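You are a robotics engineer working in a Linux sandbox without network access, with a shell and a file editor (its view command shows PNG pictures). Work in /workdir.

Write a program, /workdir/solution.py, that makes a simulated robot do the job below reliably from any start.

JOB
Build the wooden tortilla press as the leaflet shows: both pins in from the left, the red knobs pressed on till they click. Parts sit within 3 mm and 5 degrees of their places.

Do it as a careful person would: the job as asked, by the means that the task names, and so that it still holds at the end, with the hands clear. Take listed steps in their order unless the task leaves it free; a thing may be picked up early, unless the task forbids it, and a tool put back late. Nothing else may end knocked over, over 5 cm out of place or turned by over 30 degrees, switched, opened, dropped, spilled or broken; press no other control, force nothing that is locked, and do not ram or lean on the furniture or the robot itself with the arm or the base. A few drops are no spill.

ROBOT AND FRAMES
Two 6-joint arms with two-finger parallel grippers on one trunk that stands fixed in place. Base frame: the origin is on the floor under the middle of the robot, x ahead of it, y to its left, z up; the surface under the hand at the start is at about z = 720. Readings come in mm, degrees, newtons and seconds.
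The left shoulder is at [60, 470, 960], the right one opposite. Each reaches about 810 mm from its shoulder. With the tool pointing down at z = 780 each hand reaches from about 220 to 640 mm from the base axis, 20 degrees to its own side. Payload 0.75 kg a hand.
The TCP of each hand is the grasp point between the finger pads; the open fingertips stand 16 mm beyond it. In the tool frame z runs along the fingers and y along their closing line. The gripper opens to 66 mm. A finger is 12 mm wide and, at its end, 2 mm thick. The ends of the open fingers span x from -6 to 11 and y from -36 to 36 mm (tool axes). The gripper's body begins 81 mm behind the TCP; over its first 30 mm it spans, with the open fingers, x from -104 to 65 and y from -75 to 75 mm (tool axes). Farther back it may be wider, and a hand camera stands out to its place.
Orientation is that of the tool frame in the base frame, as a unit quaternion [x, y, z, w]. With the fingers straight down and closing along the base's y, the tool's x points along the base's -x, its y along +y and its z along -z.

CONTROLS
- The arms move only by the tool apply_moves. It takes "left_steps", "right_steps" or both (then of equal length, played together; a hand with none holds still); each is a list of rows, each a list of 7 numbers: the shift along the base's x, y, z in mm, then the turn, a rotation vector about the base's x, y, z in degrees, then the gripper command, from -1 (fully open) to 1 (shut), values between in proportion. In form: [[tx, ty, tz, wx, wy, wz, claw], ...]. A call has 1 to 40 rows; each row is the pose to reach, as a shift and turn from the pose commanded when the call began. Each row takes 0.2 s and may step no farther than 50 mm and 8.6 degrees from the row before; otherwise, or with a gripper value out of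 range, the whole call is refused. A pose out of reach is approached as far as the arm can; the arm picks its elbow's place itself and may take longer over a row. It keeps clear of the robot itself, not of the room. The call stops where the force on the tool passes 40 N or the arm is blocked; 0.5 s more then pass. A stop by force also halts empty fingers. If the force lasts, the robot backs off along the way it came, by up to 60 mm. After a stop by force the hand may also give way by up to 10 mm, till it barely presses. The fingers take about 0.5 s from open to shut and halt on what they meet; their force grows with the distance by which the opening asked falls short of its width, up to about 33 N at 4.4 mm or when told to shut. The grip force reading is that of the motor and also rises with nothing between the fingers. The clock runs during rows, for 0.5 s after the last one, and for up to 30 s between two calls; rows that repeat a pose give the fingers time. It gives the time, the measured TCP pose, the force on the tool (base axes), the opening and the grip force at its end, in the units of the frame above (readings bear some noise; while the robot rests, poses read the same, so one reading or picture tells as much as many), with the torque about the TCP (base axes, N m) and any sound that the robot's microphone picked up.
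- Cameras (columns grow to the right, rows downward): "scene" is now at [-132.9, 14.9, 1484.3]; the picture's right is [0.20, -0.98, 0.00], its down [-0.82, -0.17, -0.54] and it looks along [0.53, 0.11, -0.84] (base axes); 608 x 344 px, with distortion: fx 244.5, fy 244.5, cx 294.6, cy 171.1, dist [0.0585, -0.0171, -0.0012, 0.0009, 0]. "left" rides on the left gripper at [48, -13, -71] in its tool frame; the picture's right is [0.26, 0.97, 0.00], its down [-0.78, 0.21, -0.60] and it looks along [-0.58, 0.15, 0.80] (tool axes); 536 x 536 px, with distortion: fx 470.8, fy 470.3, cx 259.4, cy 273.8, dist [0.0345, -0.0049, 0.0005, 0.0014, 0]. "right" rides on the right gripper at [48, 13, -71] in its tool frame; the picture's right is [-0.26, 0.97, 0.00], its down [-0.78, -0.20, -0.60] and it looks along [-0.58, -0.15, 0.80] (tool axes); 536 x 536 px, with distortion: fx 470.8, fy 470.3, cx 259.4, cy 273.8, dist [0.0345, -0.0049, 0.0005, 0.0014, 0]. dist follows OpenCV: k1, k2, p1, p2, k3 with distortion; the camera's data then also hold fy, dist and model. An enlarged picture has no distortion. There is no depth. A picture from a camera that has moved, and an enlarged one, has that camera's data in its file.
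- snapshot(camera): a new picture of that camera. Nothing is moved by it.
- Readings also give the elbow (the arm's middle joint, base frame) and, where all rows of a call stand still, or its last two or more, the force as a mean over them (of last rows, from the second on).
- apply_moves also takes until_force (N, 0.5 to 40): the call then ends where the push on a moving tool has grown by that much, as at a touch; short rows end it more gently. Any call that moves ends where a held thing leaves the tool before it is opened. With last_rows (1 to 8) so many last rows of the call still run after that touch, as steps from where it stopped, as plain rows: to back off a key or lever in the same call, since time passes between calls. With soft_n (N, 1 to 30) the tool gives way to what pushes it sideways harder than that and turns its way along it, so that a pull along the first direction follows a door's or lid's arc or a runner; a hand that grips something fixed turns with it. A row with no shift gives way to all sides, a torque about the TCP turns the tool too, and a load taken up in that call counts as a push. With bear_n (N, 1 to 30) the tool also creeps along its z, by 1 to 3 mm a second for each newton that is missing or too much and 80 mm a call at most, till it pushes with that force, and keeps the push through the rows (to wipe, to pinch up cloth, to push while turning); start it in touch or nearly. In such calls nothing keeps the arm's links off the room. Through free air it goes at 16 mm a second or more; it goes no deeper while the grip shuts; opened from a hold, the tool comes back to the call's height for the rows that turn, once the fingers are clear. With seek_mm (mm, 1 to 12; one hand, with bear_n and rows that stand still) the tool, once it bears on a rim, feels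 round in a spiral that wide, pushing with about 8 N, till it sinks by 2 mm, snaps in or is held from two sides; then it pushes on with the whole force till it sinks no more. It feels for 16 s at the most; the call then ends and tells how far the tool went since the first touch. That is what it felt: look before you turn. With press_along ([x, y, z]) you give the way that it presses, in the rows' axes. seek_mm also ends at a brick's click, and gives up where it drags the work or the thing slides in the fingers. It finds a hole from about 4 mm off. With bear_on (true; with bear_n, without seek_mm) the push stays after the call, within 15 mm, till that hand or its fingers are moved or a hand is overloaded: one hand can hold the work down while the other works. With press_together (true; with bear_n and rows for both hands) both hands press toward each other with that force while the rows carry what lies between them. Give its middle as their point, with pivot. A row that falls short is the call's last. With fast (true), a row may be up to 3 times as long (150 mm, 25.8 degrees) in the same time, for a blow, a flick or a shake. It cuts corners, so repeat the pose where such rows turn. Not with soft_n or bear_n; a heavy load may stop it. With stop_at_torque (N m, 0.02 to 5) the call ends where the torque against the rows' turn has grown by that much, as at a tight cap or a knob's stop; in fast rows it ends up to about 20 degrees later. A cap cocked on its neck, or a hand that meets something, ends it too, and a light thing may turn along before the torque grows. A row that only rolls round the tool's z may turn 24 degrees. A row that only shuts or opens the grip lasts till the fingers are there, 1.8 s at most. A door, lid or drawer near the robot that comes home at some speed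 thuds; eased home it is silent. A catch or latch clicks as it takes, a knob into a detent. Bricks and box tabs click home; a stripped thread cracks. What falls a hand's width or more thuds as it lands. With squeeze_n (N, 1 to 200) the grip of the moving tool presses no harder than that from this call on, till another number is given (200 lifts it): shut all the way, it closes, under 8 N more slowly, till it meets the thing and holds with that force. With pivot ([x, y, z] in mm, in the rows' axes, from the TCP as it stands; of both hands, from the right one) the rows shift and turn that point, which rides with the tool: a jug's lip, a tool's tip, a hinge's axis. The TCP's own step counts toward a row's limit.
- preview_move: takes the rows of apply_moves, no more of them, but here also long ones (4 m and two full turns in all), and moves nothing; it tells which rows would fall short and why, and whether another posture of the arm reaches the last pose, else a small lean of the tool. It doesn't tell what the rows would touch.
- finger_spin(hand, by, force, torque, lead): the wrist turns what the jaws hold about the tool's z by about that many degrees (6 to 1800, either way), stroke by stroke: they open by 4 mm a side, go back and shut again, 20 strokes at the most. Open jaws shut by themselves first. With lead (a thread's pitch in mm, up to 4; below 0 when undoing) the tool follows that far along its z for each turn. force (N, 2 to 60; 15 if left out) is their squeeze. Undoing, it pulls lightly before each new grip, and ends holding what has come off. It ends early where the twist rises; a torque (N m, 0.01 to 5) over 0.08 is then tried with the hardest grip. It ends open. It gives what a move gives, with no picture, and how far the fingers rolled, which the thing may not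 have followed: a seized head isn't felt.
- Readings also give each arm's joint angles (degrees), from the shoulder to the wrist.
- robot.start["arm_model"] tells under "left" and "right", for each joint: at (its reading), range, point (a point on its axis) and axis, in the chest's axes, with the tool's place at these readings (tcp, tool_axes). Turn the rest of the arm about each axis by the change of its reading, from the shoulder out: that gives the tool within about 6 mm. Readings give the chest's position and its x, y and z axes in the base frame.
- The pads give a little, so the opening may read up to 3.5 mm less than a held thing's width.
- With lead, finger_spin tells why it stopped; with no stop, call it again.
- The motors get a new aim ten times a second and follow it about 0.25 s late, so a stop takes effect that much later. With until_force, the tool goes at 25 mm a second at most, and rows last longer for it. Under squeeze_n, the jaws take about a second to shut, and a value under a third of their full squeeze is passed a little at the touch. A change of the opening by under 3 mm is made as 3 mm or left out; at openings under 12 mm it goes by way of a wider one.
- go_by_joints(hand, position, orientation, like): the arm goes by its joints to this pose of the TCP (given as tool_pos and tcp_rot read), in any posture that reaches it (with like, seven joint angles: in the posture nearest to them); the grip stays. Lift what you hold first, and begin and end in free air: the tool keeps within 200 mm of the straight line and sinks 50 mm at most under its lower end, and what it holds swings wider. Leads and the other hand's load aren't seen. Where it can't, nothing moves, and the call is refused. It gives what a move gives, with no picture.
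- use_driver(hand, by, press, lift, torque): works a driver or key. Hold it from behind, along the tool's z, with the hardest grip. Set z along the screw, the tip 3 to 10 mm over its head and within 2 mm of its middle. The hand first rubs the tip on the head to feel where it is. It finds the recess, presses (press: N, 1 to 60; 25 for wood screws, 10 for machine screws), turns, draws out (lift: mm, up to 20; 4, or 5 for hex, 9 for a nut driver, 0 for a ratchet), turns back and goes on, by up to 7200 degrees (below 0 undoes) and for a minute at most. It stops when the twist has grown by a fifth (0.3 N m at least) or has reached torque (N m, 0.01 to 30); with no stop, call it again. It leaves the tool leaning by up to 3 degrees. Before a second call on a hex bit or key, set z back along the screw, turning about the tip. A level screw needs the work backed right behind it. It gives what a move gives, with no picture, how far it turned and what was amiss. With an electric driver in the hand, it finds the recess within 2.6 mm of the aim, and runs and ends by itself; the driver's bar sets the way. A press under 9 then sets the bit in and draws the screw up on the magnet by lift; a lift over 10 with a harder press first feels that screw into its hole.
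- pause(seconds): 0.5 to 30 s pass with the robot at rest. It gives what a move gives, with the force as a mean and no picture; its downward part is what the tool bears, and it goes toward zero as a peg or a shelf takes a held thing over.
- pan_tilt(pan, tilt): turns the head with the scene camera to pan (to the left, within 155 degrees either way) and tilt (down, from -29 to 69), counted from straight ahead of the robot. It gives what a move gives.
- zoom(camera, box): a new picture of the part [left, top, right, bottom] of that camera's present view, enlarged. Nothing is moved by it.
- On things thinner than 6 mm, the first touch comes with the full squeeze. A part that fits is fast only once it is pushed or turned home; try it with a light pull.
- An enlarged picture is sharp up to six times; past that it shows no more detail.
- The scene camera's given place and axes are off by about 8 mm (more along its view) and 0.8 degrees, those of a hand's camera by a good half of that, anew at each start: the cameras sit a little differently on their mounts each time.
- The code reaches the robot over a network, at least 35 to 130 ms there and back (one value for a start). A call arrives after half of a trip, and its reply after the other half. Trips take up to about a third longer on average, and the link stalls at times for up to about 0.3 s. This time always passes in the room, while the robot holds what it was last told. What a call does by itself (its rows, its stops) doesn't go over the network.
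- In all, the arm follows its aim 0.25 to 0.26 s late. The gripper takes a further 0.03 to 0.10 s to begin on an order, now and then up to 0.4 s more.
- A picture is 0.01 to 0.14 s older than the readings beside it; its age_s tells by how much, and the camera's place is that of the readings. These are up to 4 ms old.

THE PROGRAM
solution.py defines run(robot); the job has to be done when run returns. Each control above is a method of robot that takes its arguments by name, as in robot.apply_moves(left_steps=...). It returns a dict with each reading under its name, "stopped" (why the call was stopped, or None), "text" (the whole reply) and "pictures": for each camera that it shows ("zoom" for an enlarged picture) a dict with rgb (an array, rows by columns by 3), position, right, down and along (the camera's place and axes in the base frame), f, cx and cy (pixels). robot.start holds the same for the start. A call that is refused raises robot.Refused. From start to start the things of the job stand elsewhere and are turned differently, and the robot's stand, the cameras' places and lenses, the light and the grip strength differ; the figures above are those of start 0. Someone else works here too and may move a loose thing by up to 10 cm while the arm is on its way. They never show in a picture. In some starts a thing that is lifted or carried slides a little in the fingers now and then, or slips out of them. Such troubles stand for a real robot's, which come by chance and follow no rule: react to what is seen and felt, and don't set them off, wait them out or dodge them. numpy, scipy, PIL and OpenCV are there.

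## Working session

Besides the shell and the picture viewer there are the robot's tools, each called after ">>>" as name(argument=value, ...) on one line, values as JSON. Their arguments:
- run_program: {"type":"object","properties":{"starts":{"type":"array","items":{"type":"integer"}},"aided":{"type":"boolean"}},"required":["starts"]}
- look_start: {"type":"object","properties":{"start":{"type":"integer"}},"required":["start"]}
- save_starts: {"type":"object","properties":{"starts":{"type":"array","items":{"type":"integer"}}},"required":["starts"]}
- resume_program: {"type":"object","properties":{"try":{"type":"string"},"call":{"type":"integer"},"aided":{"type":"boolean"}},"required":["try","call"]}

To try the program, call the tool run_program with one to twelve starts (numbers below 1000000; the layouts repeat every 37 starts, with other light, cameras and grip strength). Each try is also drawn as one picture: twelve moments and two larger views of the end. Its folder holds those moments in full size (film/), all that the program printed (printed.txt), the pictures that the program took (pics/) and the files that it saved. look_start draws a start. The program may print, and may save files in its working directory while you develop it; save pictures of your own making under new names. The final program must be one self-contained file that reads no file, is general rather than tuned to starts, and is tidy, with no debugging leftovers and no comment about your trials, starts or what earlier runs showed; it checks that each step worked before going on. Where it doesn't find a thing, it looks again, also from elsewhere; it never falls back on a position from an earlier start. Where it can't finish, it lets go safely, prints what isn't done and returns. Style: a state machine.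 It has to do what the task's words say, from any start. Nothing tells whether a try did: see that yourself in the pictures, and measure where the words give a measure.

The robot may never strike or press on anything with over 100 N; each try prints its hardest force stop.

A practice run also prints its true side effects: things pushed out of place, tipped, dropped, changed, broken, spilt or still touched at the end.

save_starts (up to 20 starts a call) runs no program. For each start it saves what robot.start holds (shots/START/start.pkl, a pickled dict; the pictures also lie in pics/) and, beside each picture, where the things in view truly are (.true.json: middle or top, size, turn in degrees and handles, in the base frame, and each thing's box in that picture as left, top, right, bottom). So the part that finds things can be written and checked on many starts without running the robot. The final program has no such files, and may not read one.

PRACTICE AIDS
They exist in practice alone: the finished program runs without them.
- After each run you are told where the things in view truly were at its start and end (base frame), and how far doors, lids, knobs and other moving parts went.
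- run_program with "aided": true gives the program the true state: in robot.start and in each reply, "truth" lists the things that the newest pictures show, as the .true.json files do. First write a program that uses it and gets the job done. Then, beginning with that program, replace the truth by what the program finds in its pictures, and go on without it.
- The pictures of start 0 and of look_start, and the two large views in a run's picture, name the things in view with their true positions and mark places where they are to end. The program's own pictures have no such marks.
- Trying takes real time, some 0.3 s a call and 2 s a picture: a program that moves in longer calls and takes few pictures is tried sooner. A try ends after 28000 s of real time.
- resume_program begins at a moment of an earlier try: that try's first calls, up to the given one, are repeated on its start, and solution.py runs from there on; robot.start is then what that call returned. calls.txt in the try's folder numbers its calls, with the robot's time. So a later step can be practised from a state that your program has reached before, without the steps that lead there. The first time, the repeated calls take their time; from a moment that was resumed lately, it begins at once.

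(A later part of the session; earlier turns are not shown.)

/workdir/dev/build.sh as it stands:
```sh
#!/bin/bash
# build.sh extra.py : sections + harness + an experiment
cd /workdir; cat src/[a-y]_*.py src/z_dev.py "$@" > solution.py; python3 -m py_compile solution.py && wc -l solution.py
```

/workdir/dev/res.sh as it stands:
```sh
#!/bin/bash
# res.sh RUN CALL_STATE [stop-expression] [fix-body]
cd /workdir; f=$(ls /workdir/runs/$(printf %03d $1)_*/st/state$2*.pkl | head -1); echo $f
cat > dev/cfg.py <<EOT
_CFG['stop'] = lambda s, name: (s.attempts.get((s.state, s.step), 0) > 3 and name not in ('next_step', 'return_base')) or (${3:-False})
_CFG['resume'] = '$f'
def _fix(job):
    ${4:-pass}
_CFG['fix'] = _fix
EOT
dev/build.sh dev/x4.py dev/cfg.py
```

```bash
cd /workdir; cat src/e_robot.py
```

```text
# ------------------------------------------------------------------------------------------------ clearance

MARGINS = {"knuckle": 3, "left": 7, "right": 7, "forearm": 10, "leaflet": 15, "shirt": 10, "platform": 2}


class Cluster:
    """Several posed shapes as one set of points and solids, for measuring clearances. Rough models get a margin."""

    def __init__(self, pieces):
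        solids = [np.c_[normals @ T[:3, :3].T, -bounds - MARGINS.get(kind, 0) - normals @ T[:3, :3].T @ T[:3, 3]]
                  for kind, T in pieces for normals, bounds, *_ in SHAPES[kind].solids]
        planes = np.array([np.resize(solid, (max(map(len, solids)), 4)) for solid in solids], np.float32)
        self.normals, self.offsets = planes[..., :3].transpose(1, 0, 2), planes[..., 3].T[..., None]
        self.points = np.vstack([carry(T, SHAPES[kind].skin) for kind, T in pieces]).astype(np.float32)
        self.margins = np.concatenate([np.full(len(SHAPES[kind].skin), MARGINS.get(kind, 0), np.float32) for kind, _ in pieces])
        self.low, self.high = self.points.min(axis=0) - 45, self.points.max(axis=0) + 45

    def distance(self, other, T):
        points = carry(T, other.points).astype(np.float32)
        close = np.all((points > self.low) & (points < self.high), axis=1)
        if not close.any():
            return 30.0
        points, margins = points[close], other.margins[close]
        middle, half = (points.max(axis=0) + points.min(axis=0)) / 2, np.ptp(points, axis=0) / 2
        near = (self.normals @ middle - np.abs(self.normals) @ half + self.offsets[..., 0]).max(axis=0) < 40
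        gaps = (self.normals[:, near] @ points.T + self.offsets[:, near]).max(axis=0) - margins
        return float(gaps.min(initial=30.0))

    def clearance(self, other, T):
        """The gap, up to 30 mm, to another cluster that stands at the pose T."""
        return min(self.distance(other, T), other.distance(self, inv(T)))


# ------------------------------------------------------------------------------------------------ the robot

class Trouble(Exception):
    """A step has gone wrong in a way that a fresh look and another attempt may mend."""


WANDER = spread(0.8, 0.3)
PARK = {name: shifted(pointing(0, 0), (330, 470 * side, 990)) for name, side in SIDES.items()}


def reported_pose(reply, name):
    T = pose(reply[name + "_tool_pos"])
    T[:3, :3] = Rotation.from_quat(reply[name + "_tcp_rot"]).as_matrix()
    return T


def jaw_poses(gap):
    return [pose(gap / 2 * Y), np.diag([1.0, -1, 1, 1]) @ pose(gap / 2 * Y)]


def hand_pieces(name, gap):
    return [(name, np.eye(4)), *((kind, T) for kind in ("finger", "knuckle") for T in jaw_poses(gap))]


@functools.cache
def empty_hand(name, gap):
    return Cluster(hand_pieces(name, gap))


class Arm:
    """One arm: where it truly is, and the commands that bring its soft, sticky joints to given angles."""

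    # For each joint: by how much the command must usually lead it to move it down or up, and its N m for each degree.
    LEAD = np.array([[-0.17, 0.15], [-2.3, -0.2], [-0.65, 0.2], [-0.2, 0.15], [-0.35, 0.15], [-0.15, 0.15]])
    STIFFNESS = np.array([3.25, 3.25, 3.4, 1.2, 1.2, 0.5])

    def __init__(self, name, belief, start):
        self.name, self.side, self.belief = name, SIDES[name], belief
        self.linkage = belief.add(Linkage(self.side), Linkage.SPREAD)
        self.tool = belief.add(Body(name, self.linkage), WANDER)
        mount = inv(reported_pose(start, name)) @ picture_pose(start["pictures"][name])
        self.camera = belief.add(Body(None, self.tool, mount), spread(3.5, 0.35))
        self.fingers = [belief.add(Body("finger", self.tool)) for _ in range(2)]
        self.knuckles = [belief.add(Body("knuckle", finger)) for finger in self.fingers]
        self.forearm = belief.add(Body("forearm", self.tool))
        self.linkage.q = np.delete(start[name + "_joint angles"], 2)
        self.aim, self.opening, self.held, self.grasp = reported_pose(start, name), WIDE_OPEN, None, None
        self.lead, self.lead_doubt = self.LEAD.copy(), np.zeros((6, 2, 2))
        self.command, self.sense = self.q, np.zeros(6, int)
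        self.unsettle(1.0)
        self.read(start)

    @property
    def q(self):
        return self.linkage.q

    @property
    def pose(self):
        return self.tool.pose

    def read(self, reply):
        """Takes in new readings. The part of the error that the joints do not explain changes as the hand travels."""
        angles, reported = np.delete(reply[self.name + "_joint angles"], 2), reported_pose(reply, self.name)
        rounded, weights = forward(self.side, angles), np.array([0.6, 0.6, 0.6, 0.7, 0.7, 0.7])
        miss = np.r_[reported[:3, 3] - rounded[:3, 3], turn_of(reported @ inv(rounded))] * weights
        J = jacobian(self.side, angles, reported[:3, 3]) * weights[:, None]
        before, self.linkage.q = self.pose, angles + np.linalg.solve(J.T @ J + np.eye(6), J.T @ miss)
        distance, angle = apart(before, self.pose)
        if distance + angle > 0.5:
            self.belief.fade(self.tool, np.exp(-(distance + 3 * angle + 4) / 500), WANDER)
            self.unsettle((distance + 3 * angle) / 400)
        self.gap, self.force = reply[self.name + "_finger_gap"], np.array(reply[self.name + "_contact_force"])
        for finger, T in zip(self.fingers, jaw_poses(self.gap)):
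            finger.local = T
        frames, _, tool = links(self.side, self.q)
        self.forearm.local = inv(tool) @ frames[3]

    def pose_at(self, q):
        return self.linkage.solve(q)[0] @ self.tool.local

    def joints_for(self, T, like=None, rounds=3):
        """The readings at which the tool truly has the pose T, or None."""
        error = inv(forward(self.side, self.q)) @ self.pose
        for turn in range(rounds):
            q = inverse(self.side, T @ inv(error), like)
            if q is None:
                return None
            if turn < rounds - 1:
                error = inv(forward(self.side, q)) @ self.pose_at(q)
        return q if np.all((q > JOINT_LOW + 2) & (q < JOINT_HIGH - 2)) else None

    def strain(self, T):
        """How awkward a tool pose is: near full stretch, near a straight wrist or near a joint's limit."""
        q = self.joints_for(T, rounds=2) if T[2, 2] < 0 and wrist_reach(self.side, T) < 615 else None
        if q is None or q[2] < 31 or q[4] < 14:
            return np.inf
        margins = np.minimum(q - JOINT_LOW, JOINT_HIGH - q)
        if margins.min() < 7:
            return np.inf
        return np.sum(np.clip([(66 - q[2]) / 15, (40 - q[4]) / 15, *(25 - margins) / 12], 0, None) ** 2) + (q[3] / 120) ** 2 + (q[5] / 150) ** 2

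    def hand(self):
        """The gripper with its load, in the tool's axes."""
        load = [(self.held.kind, self.held.local)] if self.held else []
        return Cluster(hand_pieces(self.name, max(self.gap, self.opening)) + load)

    def line(self, *poses, step=12.0):
        """Joint angles, one set a row, along straight lines through the poses."""
        path, here = [self.q], self.pose
        for T in poses:
            distance, angle = apart(here, T)
            count = int(max(distance / step, angle * 4 / step)) + 1
            for k in range(1, count + 1):
                path.append(self.joints_for(blend(here, T, k / count), path[-1]))
                if path[-1] is None:
                    raise Trouble(f"the {self.name} arm cannot reach along its line")
            here = T
        return path[1:]

    def swing(self, start, goal, step=32.0):
        """Joint angles, one set a row, of an even swing that starts and ends gently."""
        probes = [forward(self.side, start + share * (goal - start)) for share in np.linspace(0, 1, 7)]
        pace = max(max(distance / step, angle * 5 / step) for distance, angle in map(apart, probes, probes[1:]))
        count = int(7.5 * pace) + 1
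        shares = np.arange(1, count + 1) / count
        return [start + (share - np.sin(2 * np.pi * share) / (9 * np.pi)) * (goal - start) for share in shares]

    def correction(self, T, nose, slack):
        """A short path that brings `nose`, a point in the tool's axes, to its place at the pose T.

        The wrist's joints move in jerks, so they stay where they are unless they are off by more than `slack`.
        """
        goal = self.joints_for(T, self.q)
        if goal is None:
            raise Trouble(f"a pose is out of the {self.name} arm's reach")
        goal[3:] = np.where(np.abs(goal - self.q)[3:] > slack, goal[3:], self.q[3:])
        for _ in range(2):
            point = carry(self.pose_at(goal), nose)
            J = jacobian(self.side, goal, point)[:3, :3]
            goal[:3] += np.linalg.solve(J, carry(T, nose) - point)
        goal[:3] = np.where(np.abs(goal - self.q)[:3] * length(J.T) > 0.3, goal[:3], self.q[:3])
        count = int(apart(self.pose, self.pose_at(goal))[0] / 4) + 1
        return [self.q + (goal - self.q) * (k + 1) / count for k in range(count)]

    def circling(self, nose, way, radius):
        """A path that takes the nose round its present place, across `way`, in a spiral that widens and narrows again."""
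        steer = np.linalg.inv(jacobian(self.side, self.q, carry(self.pose, nose))[:3, :3])
        across = unit(np.cross(way, X if abs(way[0]) < 0.7 else Y))
        return [self.q + np.r_[steer @ carry(pose(turn=way * 36 * k), across) * radius * min(k / 14, 1, (30 - k) / 5), 0, 0, 0]
                for k in range(1, 31)]

    def commands(self, path, nose=FINGERTIP, force=0 * Z):
        """The commanded poses for a path along which the nose exerts a force.

        A joint that moves is led by its friction, after its slack is taken up.
        """
        commands, last, self.sense = [], self.q, np.zeros(6, int)
        torques = force @ jacobian(self.side, self.q, carry(self.pose, nose))[:3] / DEGREE / 1000
        middle, half = self.lead.mean(axis=1) + torques / self.STIFFNESS, (self.lead[:, 1] - self.lead[:, 0]) / 2
        for q in path:
            self.sense = np.where(np.abs(q - last) > 0.005, np.sign(q - last), self.sense).astype(int)
            if not commands:
                commands.append(last + middle + 0.8 * self.sense * half)
            commands.append(q + middle + self.sense * half)
            last = q
        self.command = commands[-1]
        return [forward(self.side, np.clip(q, JOINT_LOW, JOINT_HIGH)) for q in commands]

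    def unsettle(self, share):
        """The joints' leads change with the posture and the load."""
        self.lead_doubt += np.array([0.06, 0.6, 0.4, 0.08, 0.15, 0.05])[:, None, None] ** 2 * min(share, 1) * [[1, 0.5], [0.5, 1]]

    def learn(self):
        """After a move in free air, each joint that moved has stopped where its lead just fails to move it on."""
        for joint in np.flatnonzero(self.sense):
            way, doubt = int(self.sense[joint] > 0), self.lead_doubt[joint]
            gain = doubt[way] / (doubt[way, way] + (0.08, 0.12, 0.14, 0.25, 0.25, 0.25)[joint] ** 2)
            self.lead[joint] += gain * np.clip(self.command[joint] - self.q[joint] - self.lead[joint, way], -1.5, 1.5)
            self.lead[joint].sort()
            doubt -= np.outer(gain, doubt[way])
        self.lead = np.clip(self.lead, self.LEAD - 1.8, self.LEAD + 1.8)
        self.unsettle(0.01)

    def rows(self, poses):
        claw = float(np.clip(1 - 2 * self.opening / WIDE_OPEN, -1, 1))
        rows = [[*map(float, T[:3, 3] - self.aim[:3, 3]), *map(float, turn_of(T @ inv(self.aim))), claw] for T in poses]
        self.aim = poses[-1]
        return rows


class Rig:
    """The robot with its belief about the room: moving, looking, and keeping the two in step."""

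    def __init__(self, robot):
        self.robot, self.belief = robot, Belief()
        self.room = Body()
        self.eye = self.belief.add(Body(None, self.room), spread(8, 0.6))
        self.platform = self.belief.add(Body("platform", self.room))
        self.arms = [Arm(name, self.belief, robot.start) for name in SIDES]
        self.left, self.right = self.arms
        self.lenses = {name: {key: picture[key] for key in ("f", "cx", "cy", "dist")} | {"size": picture["rgb"].shape[1::-1]}
                       for name, picture in robot.start["pictures"].items()}
        self.heard = ""

    def call(self, name, **arguments):
        reply = getattr(self.robot, name)(**arguments)
        if "left_tool_pos" in reply:
            for arm in self.arms:
                arm.read(reply)
        self.heard += reply["text"]
        return reply

    def anchor(self, arm):
        """Makes the commanded pose a known one: the present reading."""
        arm.aim, arm.sense = forward(arm.side, arm.q), np.zeros(6, int)
        try:
            self.call("go_by_joints", hand=arm.name, position=arm.aim[:3, 3].tolist(), like=np.insert(arm.q, 2, 0).tolist(),
                      orientation=Rotation.from_matrix(arm.aim[:3, :3]).as_quat().tolist())
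        except self.robot.Refused:
            pass  # A call that was stopped leaves the command at the reading anyway.

    def send(self, plans):
        """Plays commanded poses, a list for each arm, in rows that keep to the limits. False if they were cut short."""
        count = max(map(len, plans.values()))
        rows, last = {arm: [] for arm in plans}, {arm: arm.aim for arm in plans}
        for k in range(count):
            goal = {arm: poses[min(k, len(poses) - 1)] for arm, poses in plans.items()}
            parts = 1 + int(max(max(distance / 48, angle / 8.3) for distance, angle in (apart(last[arm], goal[arm]) for arm in plans)))
            for arm in plans:
                rows[arm] += [blend(last[arm], goal[arm], (part + 1) / parts) for part in range(parts)]
            last = goal
        for first in range(0, max(map(len, rows.values())), 40):
            reply = self.call("apply_moves", **{arm.name + "_steps": arm.rows(rows[arm][first:first + 40]) for arm in plans})
            if reply["stopped"] or "out of reach" in reply["text"]:
                for arm in plans:
                    self.anchor(arm)
                return False
        return True

    def move(self, paths, pushes=None):
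        """Moves arms along their paths of joint angles. `pushes` gives nose and force for those that are in touch."""
        pushes = pushes or {}
        done = self.send({arm: (poses := arm.commands(path, *pushes.get(arm, ()))) + poses[-1:] for arm, path in paths.items()})
        for arm in paths:
            if done and arm not in pushes:
                arm.learn()
        return done

    def grip(self, arm, opening):
        """Opens or shuts the jaws while the arm holds still."""
        arm.opening = opening
        self.move({arm: [arm.q] * 2})

    def follow(self, arm, *poses, step=12.0):
        """Moves the tool through free air along straight lines."""
        if not self.move({arm: arm.line(*poses, step=step)}):
            raise Trouble(f"the {arm.name} hand met something")

    def settle(self, arm, T, nose=FINGERTIP, tolerance=1.0, way=0 * Z, free=True):
        """Brings a point of the tool to its place at the pose T; errors along `way` count less. If not free, it may be in touch."""
        if apart(arm.pose, T)[0] > 12:
            self.follow(arm, T)
        for turn in range(9 if free else 3):
            miss, slack = carry(T, nose) - carry(arm.pose, nose), (0.3 + 0.3 * tolerance) * (1 + turn / 3)
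            path = arm.correction(T, nose, slack)
            if length(miss - 0.7 * (miss @ way) * way) < tolerance * (1 + turn / 8) and np.all(path[-1][3:] == arm.q[3:]):
                break
            if not self.move({arm: path}, None if free else {arm: ()}):
                raise Trouble(f"the {arm.name} hand met something")

    def press(self, goals, first, most, tolerance=0.8):
        """Brings noses to their places against resistance; `goals` gives each arm's pose, nose and way.

        The force added rises from `first` to `most` newtons as needed. Gives the distance that is still lacking.
        """
        forces = dict.fromkeys(goals, first)
        while True:
            done = self.move({arm: arm.correction(T, nose, 1.5) for arm, (T, nose, _) in goals.items()},
                             {arm: (nose, forces[arm] * way) for arm, (_, nose, way) in goals.items()})
            lacking = {arm: (carry(T, nose) - carry(arm.pose, nose)) @ way for arm, (T, nose, way) in goals.items()}
            behind = [arm for arm in goals if lacking[arm] > tolerance]
            if not done or not behind or any(forces[arm] >= most for arm in behind):
                return max(lacking.values())
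            for arm in behind:
                forces[arm] = min(most, forces[arm] + np.clip(0.8 * lacking[arm], 1, 4))

    def other(self, arm):
        return self.right if arm is self.left else self.left

    def clutter(self, without, more=(), but=None):
        """The solids, less one and less all that ride on the bodies `without`, and further pairs of kind and pose."""
        return Cluster([*((body.kind, body.pose) for body in self.belief.solids([but]) if not any(map(body.rides_on, without))), *more])

    def route(self, arm, goal):
        """A path to the joint angles `goal` that stays clear of everything, over higher ground if need be."""
        hand, clutter, ends, best = arm.hand(), self.clutter([arm.tool]), (arm.q, goal), (-np.inf, None)
        poses = [arm.pose_at(q) for q in ends]
        room = [clutter.clearance(hand, T) for T in poses]
        for lifts in ((0, 0), (40, 0), (0, 40), (40, 40), (90, 40), (40, 90), (90, 90), (160, 160), (240, 240)):
            stops = [ends[0], *(self.raised(arm, q, T, lift) for q, T, lift in zip(ends, poses, lifts) if lift), ends[1]]
            path = [q for a, b in zip(stops, stops[1:]) for q in arm.swing(a, b)]
            spare = np.inf
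            for a, b in zip([arm.q] + path, path):
                for T in (arm.pose_at((a + b) / 2), arm.pose_at(b)):
                    need = min(20, *(gap + 0.15 * apart(T, end)[0] - 1 for gap, end in zip(room, poses)))
                    spare = min(spare, clutter.clearance(hand, T) - need)
                if spare < min(best[0], 0):
                    break
            if spare >= 0:
                return path
            best = max(best, (spare, path), key=lambda option: option[0])
        if best[0] < -15:
            raise Trouble(f"the {arm.name} hand has no clear way")
        return best[1]

    @staticmethod
    def raised(arm, q, T, lift):
        """The joint angles for a pose higher up, drawn toward the shoulder as far as the reach demands."""
        inward = unit((shoulder(arm.side) - T[:3, 3]) * (1, 1, 0))
        for back in range(0, 200, 10):
            above = shifted(T, lift * Z + back * inward)
            if wrist_reach(arm.side, above) < 590 and (joints := arm.joints_for(above, q, 2)) is not None:
                return joints
        return q

    def travel(self, arm, T):
        """Takes the tool to a pose by a clear route."""
        goal = arm.joints_for(T)
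        if goal is None:
            raise Trouble(f"a pose is out of the {arm.name} arm's reach")
        if not self.move({arm: self.route(arm, goal)}):
            raise Trouble(f"the {arm.name} hand met something on its way")

    def park(self, arm):
        if apart(arm.pose, PARK[arm.name])[0] > 40:
            self.travel(arm, PARK[arm.name])

    def turn_head(self, pan, tilt):
        self.call("pan_tilt", pan=pan, tilt=tilt)
        picture = self.call("zoom", camera="scene", box=[0, 0, *self.lenses["scene"]["size"]])["pictures"]["zoom"]
        self.belief.put(self.eye, self.room, picture_pose(picture), spread(8, 0.6))

    def shoot(self, arm=None, at=None, width=np.inf):
        """A view of an arm's camera, or of the head's, enlarged till it is about `width` mm high round a point."""
        name, camera = (arm.name, arm.camera) if arm else ("scene", self.eye)
        lens = self.lenses[name]
        size = np.array(lens["size"], float)
        box, middle = size, size / 2
        if at is not None:
            local = carry(inv(camera.pose), at)
            box = size * np.clip(width * lens["f"] / local[2] / size[1], 1 / 6, 1)
            slope = local[:2] / local[2]
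            middle = slope * (1 + lens["dist"][0] * slope @ slope) * lens["f"] + (lens["cx"], lens["cy"])
            middle = np.clip(middle, box / 2, size - box / 2)
        reply = self.call("zoom", camera=name, box=np.r_[middle - box / 2, middle + box / 2].round(1).tolist())
        view = View(reply["pictures"]["zoom"], camera)
        view.pose = camera.pose
        return view

    def look(self, views, bodies):
        """Updates the belief with the views, and gives the share of its edges that each body showed, with all that ride on it.

        Bodies that are not where they should be are left out of the update; those out of sight are not listed.
        """
        saved, shares = self.belief.save(), {}
        bodies = [body for body in bodies if body.known]
        for _ in range(3):
            found = self.belief.fit(views, bodies) if bodies else {}
            for body in bodies:
                counts = np.array([result for (_, other), result in found.items() if other.rides_on(body)]).reshape(-1, 2)
                if counts[:, 0].sum() >= 15:
                    shares[body] = float(np.average(counts[:, 1], weights=counts[:, 0]))
            missing = [body for body in bodies if shares.get(body, 1) < 0.25]
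            if not missing:
                break
            bodies = [body for body in bodies if body not in missing]
            self.belief.restore(saved)
        return shares

    def fit_camera_mount(self, arm, view):
        """Finds how the camera sits on the hand, from the open fingers in its view."""
        search, shifts = Search(self.belief, [view], self.belief.bodies, 1.5), grid((-13.5,) * 3, (13.5,) * 3, 1.5)
        merit = sum(search.rate("finger", finger.pose, shifts)[0] for finger in arm.fingers) - (length(shifts) / 40) ** 2
        saved = self.belief.save()
        arm.camera.local = shifted(arm.camera.local, -shifts[merit.argmax()] @ arm.pose[:3, :3])
        found = self.belief.fit([view], arm.fingers, rough=False)
        if len(found) == 2 and min(share for _, share in found.values()) > 0.5:
            return True
        self.belief.restore(saved)
        return False

    def vantage(self, arm, at, sight, distance, keep_off=()):
        """A free and easy tool pose from which the camera has a point in the clear part of its view, about along `sight`.

        `keep_off` lists further pairs of kind and pose to stay clear of.
        """
        axis, options = unit(np.array([0, -0.15, 1])), []
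        for heading, lean, roll in itertools.product(range(0, 360, 30), (10, 25, 40), range(0, 360, 30)):
            rotation = pointing(heading, lean, roll)
            camera = rotation @ arm.camera.local
            miss = np.arccos(np.clip(camera[:3, :3] @ axis @ unit(np.array(sight, float)), -1, 1)) / DEGREE
            if miss < 40:
                T = shifted(rotation, at - carry(camera, axis * distance))
                options.append((arm.strain(T) + (miss / 12) ** 2 + apart(T, arm.pose)[1] / 90, T))
        hand, clutter = arm.hand(), self.clutter([arm.tool], keep_off)
        for cost, T in sorted(options, key=lambda option: option[0]):
            if cost < np.inf and clutter.clearance(hand, T) > 22:
                return T
        return None
```

```bash
cd /workdir; cat src/f_bench.py src/g_grasps.py
```

```text
# ------------------------------------------------------------------------------------------------ the things on the table

def turns_about(axis, count):
    return [pose(turn=axis * 360 * k / count) for k in range(count)]


# The rotations that leave a part looking the same, and the directions in a part that can point up when it rests.
SYMMETRIES = {"block": turns_about(Z, 2), "post": turns_about(Z, 2), "lid": [pose()], "lever": turns_about(X, 2), "base": [pose()],
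              "bar": [A @ B for A in turns_about(Z, 2) for B in turns_about(X, 2)], "pin": turns_about(Y, 24), "knob": turns_about(Y, 24)}
UPWARD = {"block": [Z, X, Y, -Z], "post": [Z, X, Y, -Z], "lid": [Z], "lever": [Z, Y], "bar": [Z, Y], "base": [Z],
          "pin": [unit(Z + Y / 14), -Y], "knob": [Z, Y, -Y]}


def resting_poses(kind, up, step):
    """A part at rest on z = 0 with its middle over the origin, in all headings that look different."""
    shape, axis = SHAPES[kind], np.cross(up, Z)
    T = pose(turn=(unit(axis) if axis.any() else X) * np.arccos(up[2]) / DEGREE)
    T[:3, 3] = -np.r_[carry(T, shape.middle)[:2], carry(T, shape.skin)[:, 2].min()]
    period = 360 / sum(np.allclose(carry(S, up), up) for S in SYMMETRIES[kind])
    return [pose(turn=heading * Z) @ T for heading in np.linspace(0, period, int(np.ceil(period / step)), endpoint=False)]


def mismatch(kind, A, B):
    """The distance between the middles of a part at two poses, and the least angle between them."""
    middle = SHAPES[kind].middle
    angles = [np.arccos(np.clip((np.trace((inv(A) @ B @ S)[:3, :3]) - 1) / 2, -1, 1)) for S in SYMMETRIES[kind]]
    if kind in ("pin", "knob"):
        angles = [np.arccos(np.clip(A[:3, 1] @ B[:3, 1], -1, 1))]
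    return length(carry(A, middle) - carry(B, middle)), min(angles) / DEGREE


def resting_base(along):
    """The pose of the base, in the board's axes, when its middle is drawn out to `along`.

    It rides on the near brackets with its far edge on the board, and then tips till its near edge is on the table.
    """
    if along > -1.2:
        return pose((along, 0, BASE_THICKNESS))
    tilts = -(BRACKET_HEIGHT + BOARD_THICKNESS) / max(-11 - along, 134), BRACKET_HEIGHT / max(241 + along, 129)
    tilt = np.interp(along, (-145, -112), tilts)
    return pose((along, 0, BRACKET_HEIGHT - (along + 126) * tilt), tilt / DEGREE * Y) @ pose(BASE_THICKNESS * Z)


class Bench:
    """The board, the base and the loose parts, and the search for them."""

    def __init__(self, rig):
        self.belief = belief = rig.belief
        self.rig, self.room = rig, rig.room
        self.board = belief.add(Body("board", rig.room, pose((560, 0, TABLE_Z + BOARD_THICKNESS))), spread((45, 45, 3), (0.2, 0.2, 2)))
        self.base = belief.add(Body("base", self.board, pose(BASE_THICKNESS * Z)), spread((0.8, 0.8, 0.1), (0.05, 0.05, 0.4)))
        self.scenery = [belief.add(Body(kind, self.board)) for kind in ("leaflet", "shirt")]
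        self.parts = [belief.add(Body(kind, self.board), spread(1, 1)) for kind, places in STOCK.items() for _ in places or [None]]
        for part in self.parts:
            part.known = False

    @property
    def things(self):
        return [body for body in (self.board, self.base, *self.parts) if body.known]

    @property
    def base_ends(self):
        """The middles of the base's near and far lower edge, in the board's axes."""
        return carry(self.base.local, [(-120, 0, -BASE_THICKNESS), (120, 0, -BASE_THICKNESS)])

    @property
    def along(self):
        return self.base_ends[:, 0].mean()

    def floors(self, spots):
        """The points over these spots on which a thing could rest."""
        origins, depth = np.c_[spots, np.full(len(spots), TABLE_Z + 200)], np.full(len(spots), 205.0)
        for body in self.things:
            if body.root is self.room:
                back = inv(body.pose)
                depth = np.minimum(depth, SHAPES[body.kind].cast(carry(back, origins), -back[:3, 2]))
        return origins - np.outer(depth, Z)

    def guesses(self, kind, search, centre, radius):
        """Poses in which a part could rest near a point, the most likely first."""
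        step, found = 1.6 * search.coarse, []
        spots = self.floors(grid(centre[:2] - radius, centre[:2] + radius, step))
        inner = list(PATCHES[kind].values())[0].mean(axis=0)
        for up in UPWARD[kind]:
            poses = resting_poses(kind, up, step / SHAPES[kind].size / DEGREE)
            for T in poses:
                if T is poses[0] or length(inner - SHAPES[kind].middle) > 12:
                    shifts = spots[search.tinted(kind, spots + carry(T, inner))]
                if len(shifts):
                    merit = search.rate(kind, T, shifts)[0]
                    found += [(merit[i], shifted(T, shifts[i])) for i in np.argsort(-merit)[:4]]
        return [T for merit, T in sorted(found, key=lambda guess: -guess[0]) if merit > 0.05]

    def overlaps(self, body, T):
        shape = SHAPES[body.kind]
        core = carry(T, (shape.skin + shape.middle) / 2)
        return any(SHAPES[other.kind].gap(carry(inv(other.pose), core)) < 0 for other in self.things if other not in (self.board, body))

    def choose(self, body, views, guesses, parent, least):
        """Tries guesses (pose, deviations, their frame) and keeps the best one whose merit for each view is at least `least`."""
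        belief, judge = self.belief, Search(self.belief, views, [body], 1.2)
        saved, best = belief.save(), (0.0, None)
        for T, deviations, frame in guesses:
            belief.put(body, parent, T, deviations, frame)
            counts = np.array(list(belief.fit(views, [body]).values())).reshape(-1, 2)
            merit, seen = (value[0] for value in judge.rate(body.kind, body.pose, np.zeros((1, 3))))
            merit += (counts[:, 0] @ counts[:, 1] / max(counts[:, 0].sum(), 1) - 0.6) * seen
            if merit > max(best[0], least * seen) and seen > 0.3 and not self.overlaps(body, body.pose):
                best = (merit, belief.save())
            belief.restore(saved)
        belief.restore(best[1] or saved)
        for view in views:
            view.pose = view.camera.pose
        return best[1] is not None

    def find_in_stock(self, part, views):
        places = [self.board.pose @ pose(place) for place in STOCK[part.kind]]
        guesses = [(T, spread((0.8, 0.8, 0.3), (0.6, 0.6, 1.5)), T) for T in places if not self.overlaps(part, T)]
        return bool(guesses) and self.choose(part, views, guesses, self.board, 0.45)

    def find(self, part, views, centre, radius):
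        """Searches the views for a part that is not known at present, and tells whether it was found."""
        shape = SHAPES[part.kind]
        coarse, tilt, guesses = max(3.0, shape.size / 14), 4 if part.kind == "bar" else 1.5, []
        for T in self.guesses(part.kind, Search(self.belief, views, (), coarse), centre, radius):
            new = all(distance > 3 * coarse or angle > 25 for distance, angle in (mismatch(part.kind, T, other) for other, _, _ in guesses))
            if new and not self.overlaps(part, T):
                guesses.append((T, spread((coarse, coarse, 0.6 * tilt), (tilt, tilt, 6)), pose(carry(T, shape.middle))))
            if len(guesses) == 7:
                break
        return self.choose(part, views, guesses, self.board, 0.4)

    def base_guesses(self, views):
        """Poses for the base along the whole track on which it is drawn out, the most likely first."""
        search = Search(self.belief, views, [body for body in self.things if body.rides_on(self.base)], 5.0)
        asides, guesses = grid((0, -36, 0), (0, 36, 0), 6), []
        for along, yaw in itertools.product(range(-240, 1, 6), range(-12, 13, 3)):
            T = self.board.pose @ resting_base(along) @ pose(turn=yaw * Z)
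            merit = search.rate("base", T, asides)[0]
            guesses.append((merit.max(), shifted(T, asides[merit.argmax()])))
        return [T for _, T in sorted(guesses, key=lambda guess: -guess[0])]

    def fit_base(self, views, guesses, least):
        """Fits the base from guesses (pose, deviations). Gives the shares of the best fit if it shows enough of its edges."""
        saved, best = self.belief.save(), (least, None, None)
        for T, deviations in guesses:
            self.belief.put(self.base, self.board, T, deviations)
            shares = self.rig.look(views, self.things)
            if shares.get(self.base, 0) > best[0]:
                best = (shares[self.base] + 0.03, shares, self.belief.save())
            self.belief.restore(saved)
        self.belief.restore(best[2] or saved)
        return best[1]

    def find_base(self, views):
        """Searches the views for the base, first near where it was. Gives the shares of the fit."""
        near = [(self.base.pose, scale * spread((1, 1.3, 0.3), (0.4, 0.3, 0.5))) for scale in (0.5, 3, 8)]
        shares = (self.fit_base(views, near, 0.6)
                  or self.fit_base(views, [(T, spread((4, 4, 2), (1, 2.5, 2))) for T in self.base_guesses(views)[:4]], 0.72))
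        if not shares:
            raise Trouble("the base is not to be seen")
        return shares

    def find_in_hand(self, arm, views):
        """Searches the views for a part that has slid or swung in the fingers."""
        part, pads = arm.held, arm.pose @ pose(8 * Z)
        guesses = [(pads @ pose(slide * Z, swing * Y) @ inv(pads) @ part.pose, spread((4, 0.5, 4), (1, 7, 1)), pads)
                   for slide in (0, 10) for swing in (0, 16, -16, 34, -34)]
        return self.choose(part, views, guesses, arm.tool, 0.3)


# ------------------------------------------------------------------------------------------------ planning grasps

# Where a part can be pinched: the closing axis, the width, the point between the pads, and how poor a hold that is.
GRIPS = {"block": [(X, 32, (0, 0, 28), 0), (Y, 22, (0, 0, 28), 0.5), (Z, 58, (0, 0, 15), 3)],
         "post": [(X, 32, (0, 0, 52), 0), (Y, 30, (0, 0, 48), 0.3)],
         "lid": [(Y, 40, (-11, 0, 29), 0)],
         "bar": [(Y, 32, (0, 0, 0), 0), (Y, 32, (22, 0, 0), 1.5), (Z, 14, (0, 0, 0), 1)],
         "lever": [(Y, 24, (0, 0, 0), 0), (Z, 24, (0, 0, 0), 1)],
         "pin": [(X, 22, (0, 8, 0), 0), (X, 10, (0, -25, 0), 2)],
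         "knob": [(X, 22, (0, -10, 0), 0), (Y, 19, (0, -9.5, 0), 2)]}
# A loose part may be met a little askew, so that the jaws turn it as they shut: the tool's turn, and its cost.
SKEWS = [(0 * Z, 0), *((sign * turn, cost) for turn, cost in ((15 * Z, 2.5), (30 * Z, 6), (10 * X, 4)) for sign in (1, -1))]
LIFTS = [40 * Z, 18 * Z]


class Grasp:
    """The tool's pose in a part's axes, the width between the pads, and how poor a hold it is."""

    def __init__(self, T, width, cost=0.0, family=None):
        self.pose, self.width, self.cost, self.family = T, width, cost, family


@functools.cache
def grasps(kind):
    found = []
    for (across, width, point, cost), sign, angle in itertools.product(GRIPS[kind], (1, -1), range(0, 360, 15)):
        T, along = pose(point), carry(pose(turn=angle * across), np.roll(across, 1))
        T[:3, :3] = np.c_[np.cross(sign * across, along), sign * across, along]
        family = len(found)
        found += [Grasp(T @ pose(depth * Z - FINGERTIP), width, cost + (11 - depth) / 5, family) for depth in (11, 8, 5.5, 3.5, 1.5)]
    return found


def standoff(kind, T):
    """How far the tool, at the pose T in a part's axes, has to draw back for the fingers to be well clear of the part."""
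    points = carry(inv(T), SHAPES[kind].skin)
    return max(35.0, FINGERTIP[2] + 12 - points[np.abs(points[:, 0] - FINGERTIP[0]) < 20, 2].min(initial=0))


class Stance(NamedTuple):
    """An arm at a part: the part's pose, the tool's pose, and how wide the jaws can open there."""
    cost: float
    arm: Arm
    grasp: Grasp
    part: np.ndarray
    tool: np.ndarray
    opening: float

    @property
    def price(self):
        return self.cost + self.grasp.cost


class Planner:
    """Finds grasps that suit a part both where it lies and where it has to go."""

    def __init__(self, rig, bench, part):
        self.bench, self.kind = bench, part.kind
        self.clutter = rig.clutter([part, *(arm.tool for arm in rig.arms)])
        self.itself = Cluster([(part.kind, np.eye(4))])

    @staticmethod
    def effort(arm, T, offsets):
        lean = np.arccos(np.clip(-T[2, 2], -1, 1)) / DEGREE
        if lean > 72 or (strain := arm.strain(T)) == np.inf:
            return np.inf
        return (strain + arm.strain(shifted(T, offsets[0]))) / 2 + (lean / 50) ** 2

    def stance(self, arm, grasp, T, offsets, skews=SKEWS[:1], least=1.8):
        """The best way to have the part at the pose T, or at one that looks the same, and to carry it by the offsets."""
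        options, best = [], None
        for S, (turn, penalty) in itertools.product(SYMMETRIES[self.kind], skews):
            askew = grasp.pose @ pose(10 * Z, turn) @ pose(-10 * Z)
            options.append((penalty + self.effort(arm, T @ S @ askew, offsets), T @ S, askew))
        for cost, part, askew in sorted(options, key=lambda option: option[0])[:8]:
            tool, back = part @ askew, standoff(self.kind, askew)
            if cost >= (best.cost if best else np.inf) or arm.strain(tool @ pose(-back * Z)) == np.inf:
                continue
            for play in (14, 8) if np.allclose(askew, grasp.pose) else (30, 20):
                opening = min(grasp.width + play, WIDE_OPEN)
                opened, shut = empty_hand(arm.name, opening), empty_hand(arm.name, grasp.width)
                checks = [(self.clutter, opened, tool), (self.itself, opened, askew),
                          *((self.clutter, opened, tool @ pose(-share * back * Z)) for share in (0.4, 1)),
                          *((self.clutter, shut, shifted(tool, offset)) for offset in offsets)]
                room = 30.0
                for cluster, hand, where in checks:
                    room = min(room, cluster.clearance(hand, where)) if room >= least else room
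                total = cost + 0.6 * max(6 - room, 0)
                if room >= least and total < (best.cost if best else np.inf):
                    best = Stance(total, arm, grasp, part, tool, opening)
        return best

    def stances(self, arms, T, offsets, skews=SKEWS[:1]):
        found = (self.stance(arm, grasp, T, offsets, skews) for arm in arms for grasp in grasps(self.kind))
        return {(stance.arm, stance.grasp): stance for stance in found if stance}

    @staticmethod
    def blindness(stance, nose, way):
        """How badly the hand's camera sees the part's nose go in."""
        camera = stance.tool @ stance.arm.camera.local
        sight = unit(carry(stance.part, nose) - camera[:3, 3])
        return 2 * max(abs(sight @ way) - 0.6, 0) + 4 * (sight @ camera[:3, 2] < 0.87)

    def direct(self, picks, places, nose, way):
        """The cost and the stance at the pick of the best grasp that serves at both ends."""
        options = [(pick.price + places[key].cost + self.blindness(places[key], nose, way), pick)
                   for key, pick in picks.items() if key in places]
        return min(options, key=lambda option: option[0], default=(np.inf, None))

    def rests(self):
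        """Poses on free spots of the table in which the part could wait for another grasp."""
        for x, y in ((350, 190), (350, -190), (340, 330), (340, -330)):
            for up in UPWARD[self.kind]:
                for T in resting_poses(self.kind, up, 30):
                    T = shifted(T, (x, y + self.bench.board.at[1], self.bench.board.at[2] - BOARD_THICKNESS))
                    if self.clutter.clearance(self.itself, shifted(T, 12 * Z)) > 10:
                        yield T

    def staged(self, picks, places):
        """The best way by a rest on the table: its cost, the stance at the pick and the stance at the rest."""
        def families(stances):
            found = {}
            for stance in sorted(stances, key=lambda stance: stance.price):
                found.setdefault((stance.arm, stance.grasp.family), []).append(stance)
            return list(found.values())[:24]

        def legs(groups, T):
            variants = [T @ S for S in SYMMETRIES[self.kind][::max(1, len(SYMMETRIES[self.kind]) // 8)]]
            efforts = [min(self.effort(group[0].arm, V @ group[0].grasp.pose, LIFTS) for V in variants) for group in groups]
            return sorted(((group[0].price + effort, group) for group, effort in zip(groups, efforts)), key=lambda leg: leg[0])

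        def checked(options, T):
            for stance in (stance for cost, group in options[:8] if cost < np.inf for stance in group):
                if rest := self.stance(stance.arm, stance.grasp, T, LIFTS):
                    return stance.price + rest.cost, stance, rest
            return np.inf, None, None

        picks, places, best = families(picks), families(places), (np.inf, None, None)
        options = [(T, first, legs(places, T)) for T in self.rests() if picks and (first := legs(picks, T))[0][0] < np.inf]
        for T, first, second in sorted(options, key=lambda option: option[1][0][0] + option[2][0][0] if places else option[1][0][0]):
            if first[0][0] + (second[0][0] if places else 0) >= best[0]:
                break
            cost, pick, rest = checked(first, T)
            cost += (checked(second, T)[0] if places else 0) + (carry(T, SHAPES[self.kind].middle)[2] - TABLE_Z) / 20
            best = min(best, (cost, pick, rest), key=lambda option: option[0])
        return best


def touching(rig, arm, body, point, way, ahead=0 * X, keep_off=()):
    """A tool pose in which the shut fingers touch a body near a point, ready to push along `way` and to go on by `ahead`."""
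    hand, target = empty_hand(arm.name, 0), Cluster([(body.kind, body.pose)])
    clutter, options, best = rig.clutter([arm.tool for arm in rig.arms], keep_off, body), [], (np.inf, None)
    for heading, lean, roll in itertools.product(range(0, 360, 15), (10, 14, 18, 24, 32, 45, 58), range(0, 360, 15)):
        rotation = pointing(heading, lean, roll)
        T = shifted(rotation, point - carry(rotation, FINGERTIP))
        if (square := rotation[:3, 2] @ way) > -0.13 and (strain := arm.strain(T)) < np.inf:
            options.append(((strain + arm.strain(shifted(T, ahead))) / 2 + 4 * (1 - square), T))
    for cost, T in sorted(options, key=lambda option: option[0]):
        if cost >= best[0]:
            break
        back = 0.0
        while back < 15 and (gap := target.clearance(hand, shifted(T, -back * way))) < -0.2:
            back -= gap
        T = shifted(T, -back * way)
        room = clutter.clearance(hand, T)
        if back < 15 and room > 0.5 and clutter.clearance(hand, shifted(T, -6 * way)) > -1:
            best = min(best, (cost + back / 4 + 0.6 * max(8 - room, 0), T), key=lambda option: option[0])
    if best[1] is None:
        raise Trouble(f"the {arm.name} fingers cannot get at the {body.kind}")
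    return best[1]
```

```bash
cd /workdir; ls runs/019_start1/st | grep state; cat src/z_dev.py; dev/res.sh 19 0430_mate "" "for p in job.placed.values(): p.local = p.local @ min(SYMMETRIES[p.kind], key=lambda S: length(turn_of(p.local @ S)))"; cat dev/cfg.py
```

```text
state0331_mate.pkl
state0377_next_step.pkl
state0377_pick.pkl
state0385_mate.pkl
state0416_next_step.pkl
state0416_pick.pkl
state0430_mate.pkl
state0484_mate.pkl
state0484_next_step.pkl
state0531_mate.pkl
state0531_next_step.pkl
state0579_mate.pkl
state0579_next_step.pkl

# ---- development harness (not part of the final program)
import json as _json, pickle as _pickle, sys as _sys, types as _types, time as _time, os as _os
np.set_printoptions(precision=1, suppress=True, linewidth=170)
_DEV = dict(n=0, looks=0, log=None, t=0.0, job=None, truth=None, cpu=_time.process_time())

def _say(*a):
    if _DEV.get('out') is None: _DEV['out'] = open('dev.txt', 'w')
    print('%4d %5.0f' % (_DEV['n'], _DEV['t']), *a, file=_DEV['out'], flush=True)

def _register():
    m = _types.ModuleType('sol'); m.__dict__.update(globals()); _sys.modules['sol'] = m
    for k, v in list(globals().items()):
        if isinstance(v, type) and v.__module__ in (globals().get('__name__'), 'builtins') and k[0].isupper(): v.__module__ = 'sol'

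Rig.__getstate__ = lambda s: {k: v for k, v in s.__dict__.items() if k != 'robot'}
View.__getstate__ = lambda s: {k: v for k, v in s.__dict__.items() if k not in ('maps', 'tone', 'rgb')} | {'png': cv2.imencode('.png', s.rgb)[1]}
def _setview(s, d):
    s.__dict__.update(d); s.rgb = cv2.imdecode(d['png'], 1); s.maps = {}
    s.tone = cv2.GaussianBlur(np.sqrt(s.rgb.astype(np.float32) / 255 + 0.02), (0, 0), 0.7)
View.__setstate__ = _setview
def _dump(name, what):
    _os.makedirs('st', exist_ok=True)
    with open('st/%s.pkl' % name, 'wb') as f: _pickle.dump(what, f)

_call = Rig.call
def _logged_call(s, name, **k):
    before = {a.name: a.q.tolist() for a in s.arms}
    r = _call(s, name, **k)
    _DEV['n'] += 1; _DEV['t'] = r.get('t', _DEV['t'])
    if r.get('truth'): _DEV['truth'] = r['truth']
    if _DEV['log'] is None: _DEV['log'] = open('log.jsonl', 'w')
    d = {a: b for a, b in r.items() if a not in ('pictures', 'text', 'arm_model', 'truth')}
    d.update(n=_DEV['n'], name=name, args=k if name != 'apply_moves' else {a: (len(b) if a.endswith('steps') else b) for a, b in k.items()}, before=before,
             arms={a.name: dict(q=a.q, cmd=getattr(a, 'command', None), sense=a.sense, lead=a.lead, aim=a.aim, true=a.pose, held=a.held.kind if a.held else None) for a in s.arms})
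    _DEV['log'].write(_json.dumps(d, default=lambda x: x.tolist()) + '\n'); _DEV['log'].flush()
    if r['stopped']: _say('STOP', r['stopped'][:150])
    for line in r['text'].split('\n'):
        if any(w in line.lower() for w in ('sound', 'heard', 'click', 'thud')): _say('SOUND', line[:150])
    return r
Rig.call = _logged_call

def _overlay(b, v, bodies):
    im = v.rgb.copy()
    for body, ch in b.visible(v, bodies).items():
        for u in b.samples(v, body, ch)[1]:
            cv2.circle(im, (int(round(u[0] * 16)), int(round(u[1] * 16))), 11, (0, 255, 255) if body.kind in ('finger', 'knob', 'bar', 'block', 'post') else (0, 0, 255), -1, cv2.LINE_AA, 4)
    return im

def _montage(name, ims):
    _os.makedirs('ov', exist_ok=True)
    h = max(i.shape[0] for i in ims)
    cv2.imwrite('ov/%s.jpg' % name, np.hstack([np.pad(i, ((0, h - i.shape[0]), (0, 0), (0, 0))) for i in ims])[:, :, ::-1], [cv2.IMWRITE_JPEG_QUALITY, 92])

_look = Rig.look
def _logged_look(s, views, bodies, *a, **k):
    _DEV['looks'] += 1; tag = '%04d_%03d' % (_DEV['n'], _DEV['looks'])
    _dump('look' + tag, (_DEV['job'], views, bodies, a, k, _DEV['truth']))
    before = {arm: arm.pose for arm in s.arms}; t = _time.process_time()
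    r = _look(s, views, bodies, *a, **k)
    _say('look', tag, ' '.join('%s %.2f' % (b.kind, x) for b, x in r.items()), '|', ' '.join('%s %.1f/%.1f' % (arm.name[0], *apart(T, arm.pose)) for arm, T in before.items()), 'cpu %.1f' % (_time.process_time() - t))
    _montage(tag, [_overlay(s.belief, v, [b for b in bodies if b.known]) for v in views])
    return r
Rig.look = _logged_look
/workdir/runs/019_start1/st/state0430_mate.pkl
2395 solution.py
_CFG['stop'] = lambda s, name: (s.attempts.get((s.state, s.step), 0) > 3 and name not in ('next_step', 'return_base')) or (False)
_CFG['resume'] = '/workdir/runs/019_start1/st/state0430_mate.pkl'
def _fix(job):
    for p in job.placed.values(): p.local = p.local @ min(SYMMETRIES[p.kind], key=lambda S: length(turn_of(p.local @ S)))
_CFG['fix'] = _fix
```

>>> resume_program(try="019_start1", call=430)

```text
start 1: the program ran to its end; ended at 915 s after 229 calls; force stops 1, the hardest at 40 N; side effects: none; picture: runs/022_start1/film.png
truly, at the start (base frame, mm): hinge block middle [732.0, 252.0, 749.0], turned -5.0 degrees; hinge block middle [619.0, 305.0, 758.0], turned -90.0 degrees; lever post middle [551.0, 305.0, 776.0], turned -90.0 degrees; lever post middle [492.0, 264.0, 776.0], turned 70.0 degrees; press lid middle [586.0, -320.0, 753.0], turned -90.0 degrees; pressure bar middle [614.0, 436.0, 736.0], turned -104.0 degrees; press lever middle [586.0, -185.0, 741.0], turned -90.0 degrees; steel pin middle [625.0, 194.0, 745.0], turned -2.0 degrees; steel pin middle [545.0, 194.0, 745.0], turned -2.0 degrees; red knob middle [625.0, -125.0, 743.0], turned -94.0 degrees; red knob middle [545.0, -125.0, 743.0], turned -93.0 degrees; press base middle [585.0, 10.0, 743.0], turned -90.0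 degrees; tortilla press board middle [585.0, 10.0, 733.0], turned -90.0 degrees
truly, at the end (base frame, mm): hinge block middle [469.0, 40.0, 782.0], turned -87.0 degrees; hinge block middle [473.0, -23.0, 782.0], turned -86.0 degrees; lever post middle [272.0, -29.0, 783.0], turned -86.0 degrees; lever post middle [269.0, 26.0, 783.0], turned 93.0 degrees; press lid middle [386.0, 2.0, 784.0], turned -86.0 degrees; pressure bar middle [359.0, 0.0, 802.0], turned -86.0 degrees; press lever middle [367.0, 5.0, 822.0], turned -86.0 degrees; steel pin middle [267.0, 4.0, 813.0], turned -175.0 degrees; steel pin middle [469.0, 11.0, 794.0], turned -174.0 degrees; red knob middle [623.0, -124.0, 743.0], turned -91.0 degrees; red knob middle [473.0, -44.0, 794.0], turned 0.0 degrees; press base middle [374.0, 4.0, 744.0], turned -87.0 degrees; tortilla press board middle [584.0, 11.0, 733.0], turned -90.0 degrees; yellow t-shirt middle [585.0, -532.0, 758.0], its own corners (two of the hem, then the upper outer ends) [[587.0, -605.0, 721.0], [577.0, -544.0, 721.0], [671.0, -477.0, 721.0], [505.0, -586.0, 721.0]], the middle of its top edge [587.0, -452.0, 732.0], 18% lying open; tortilla press leaflet middle [855.0, -12.0, 853.0], turned -95.0 degrees
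mate (lever pin): the pin does not go in
```

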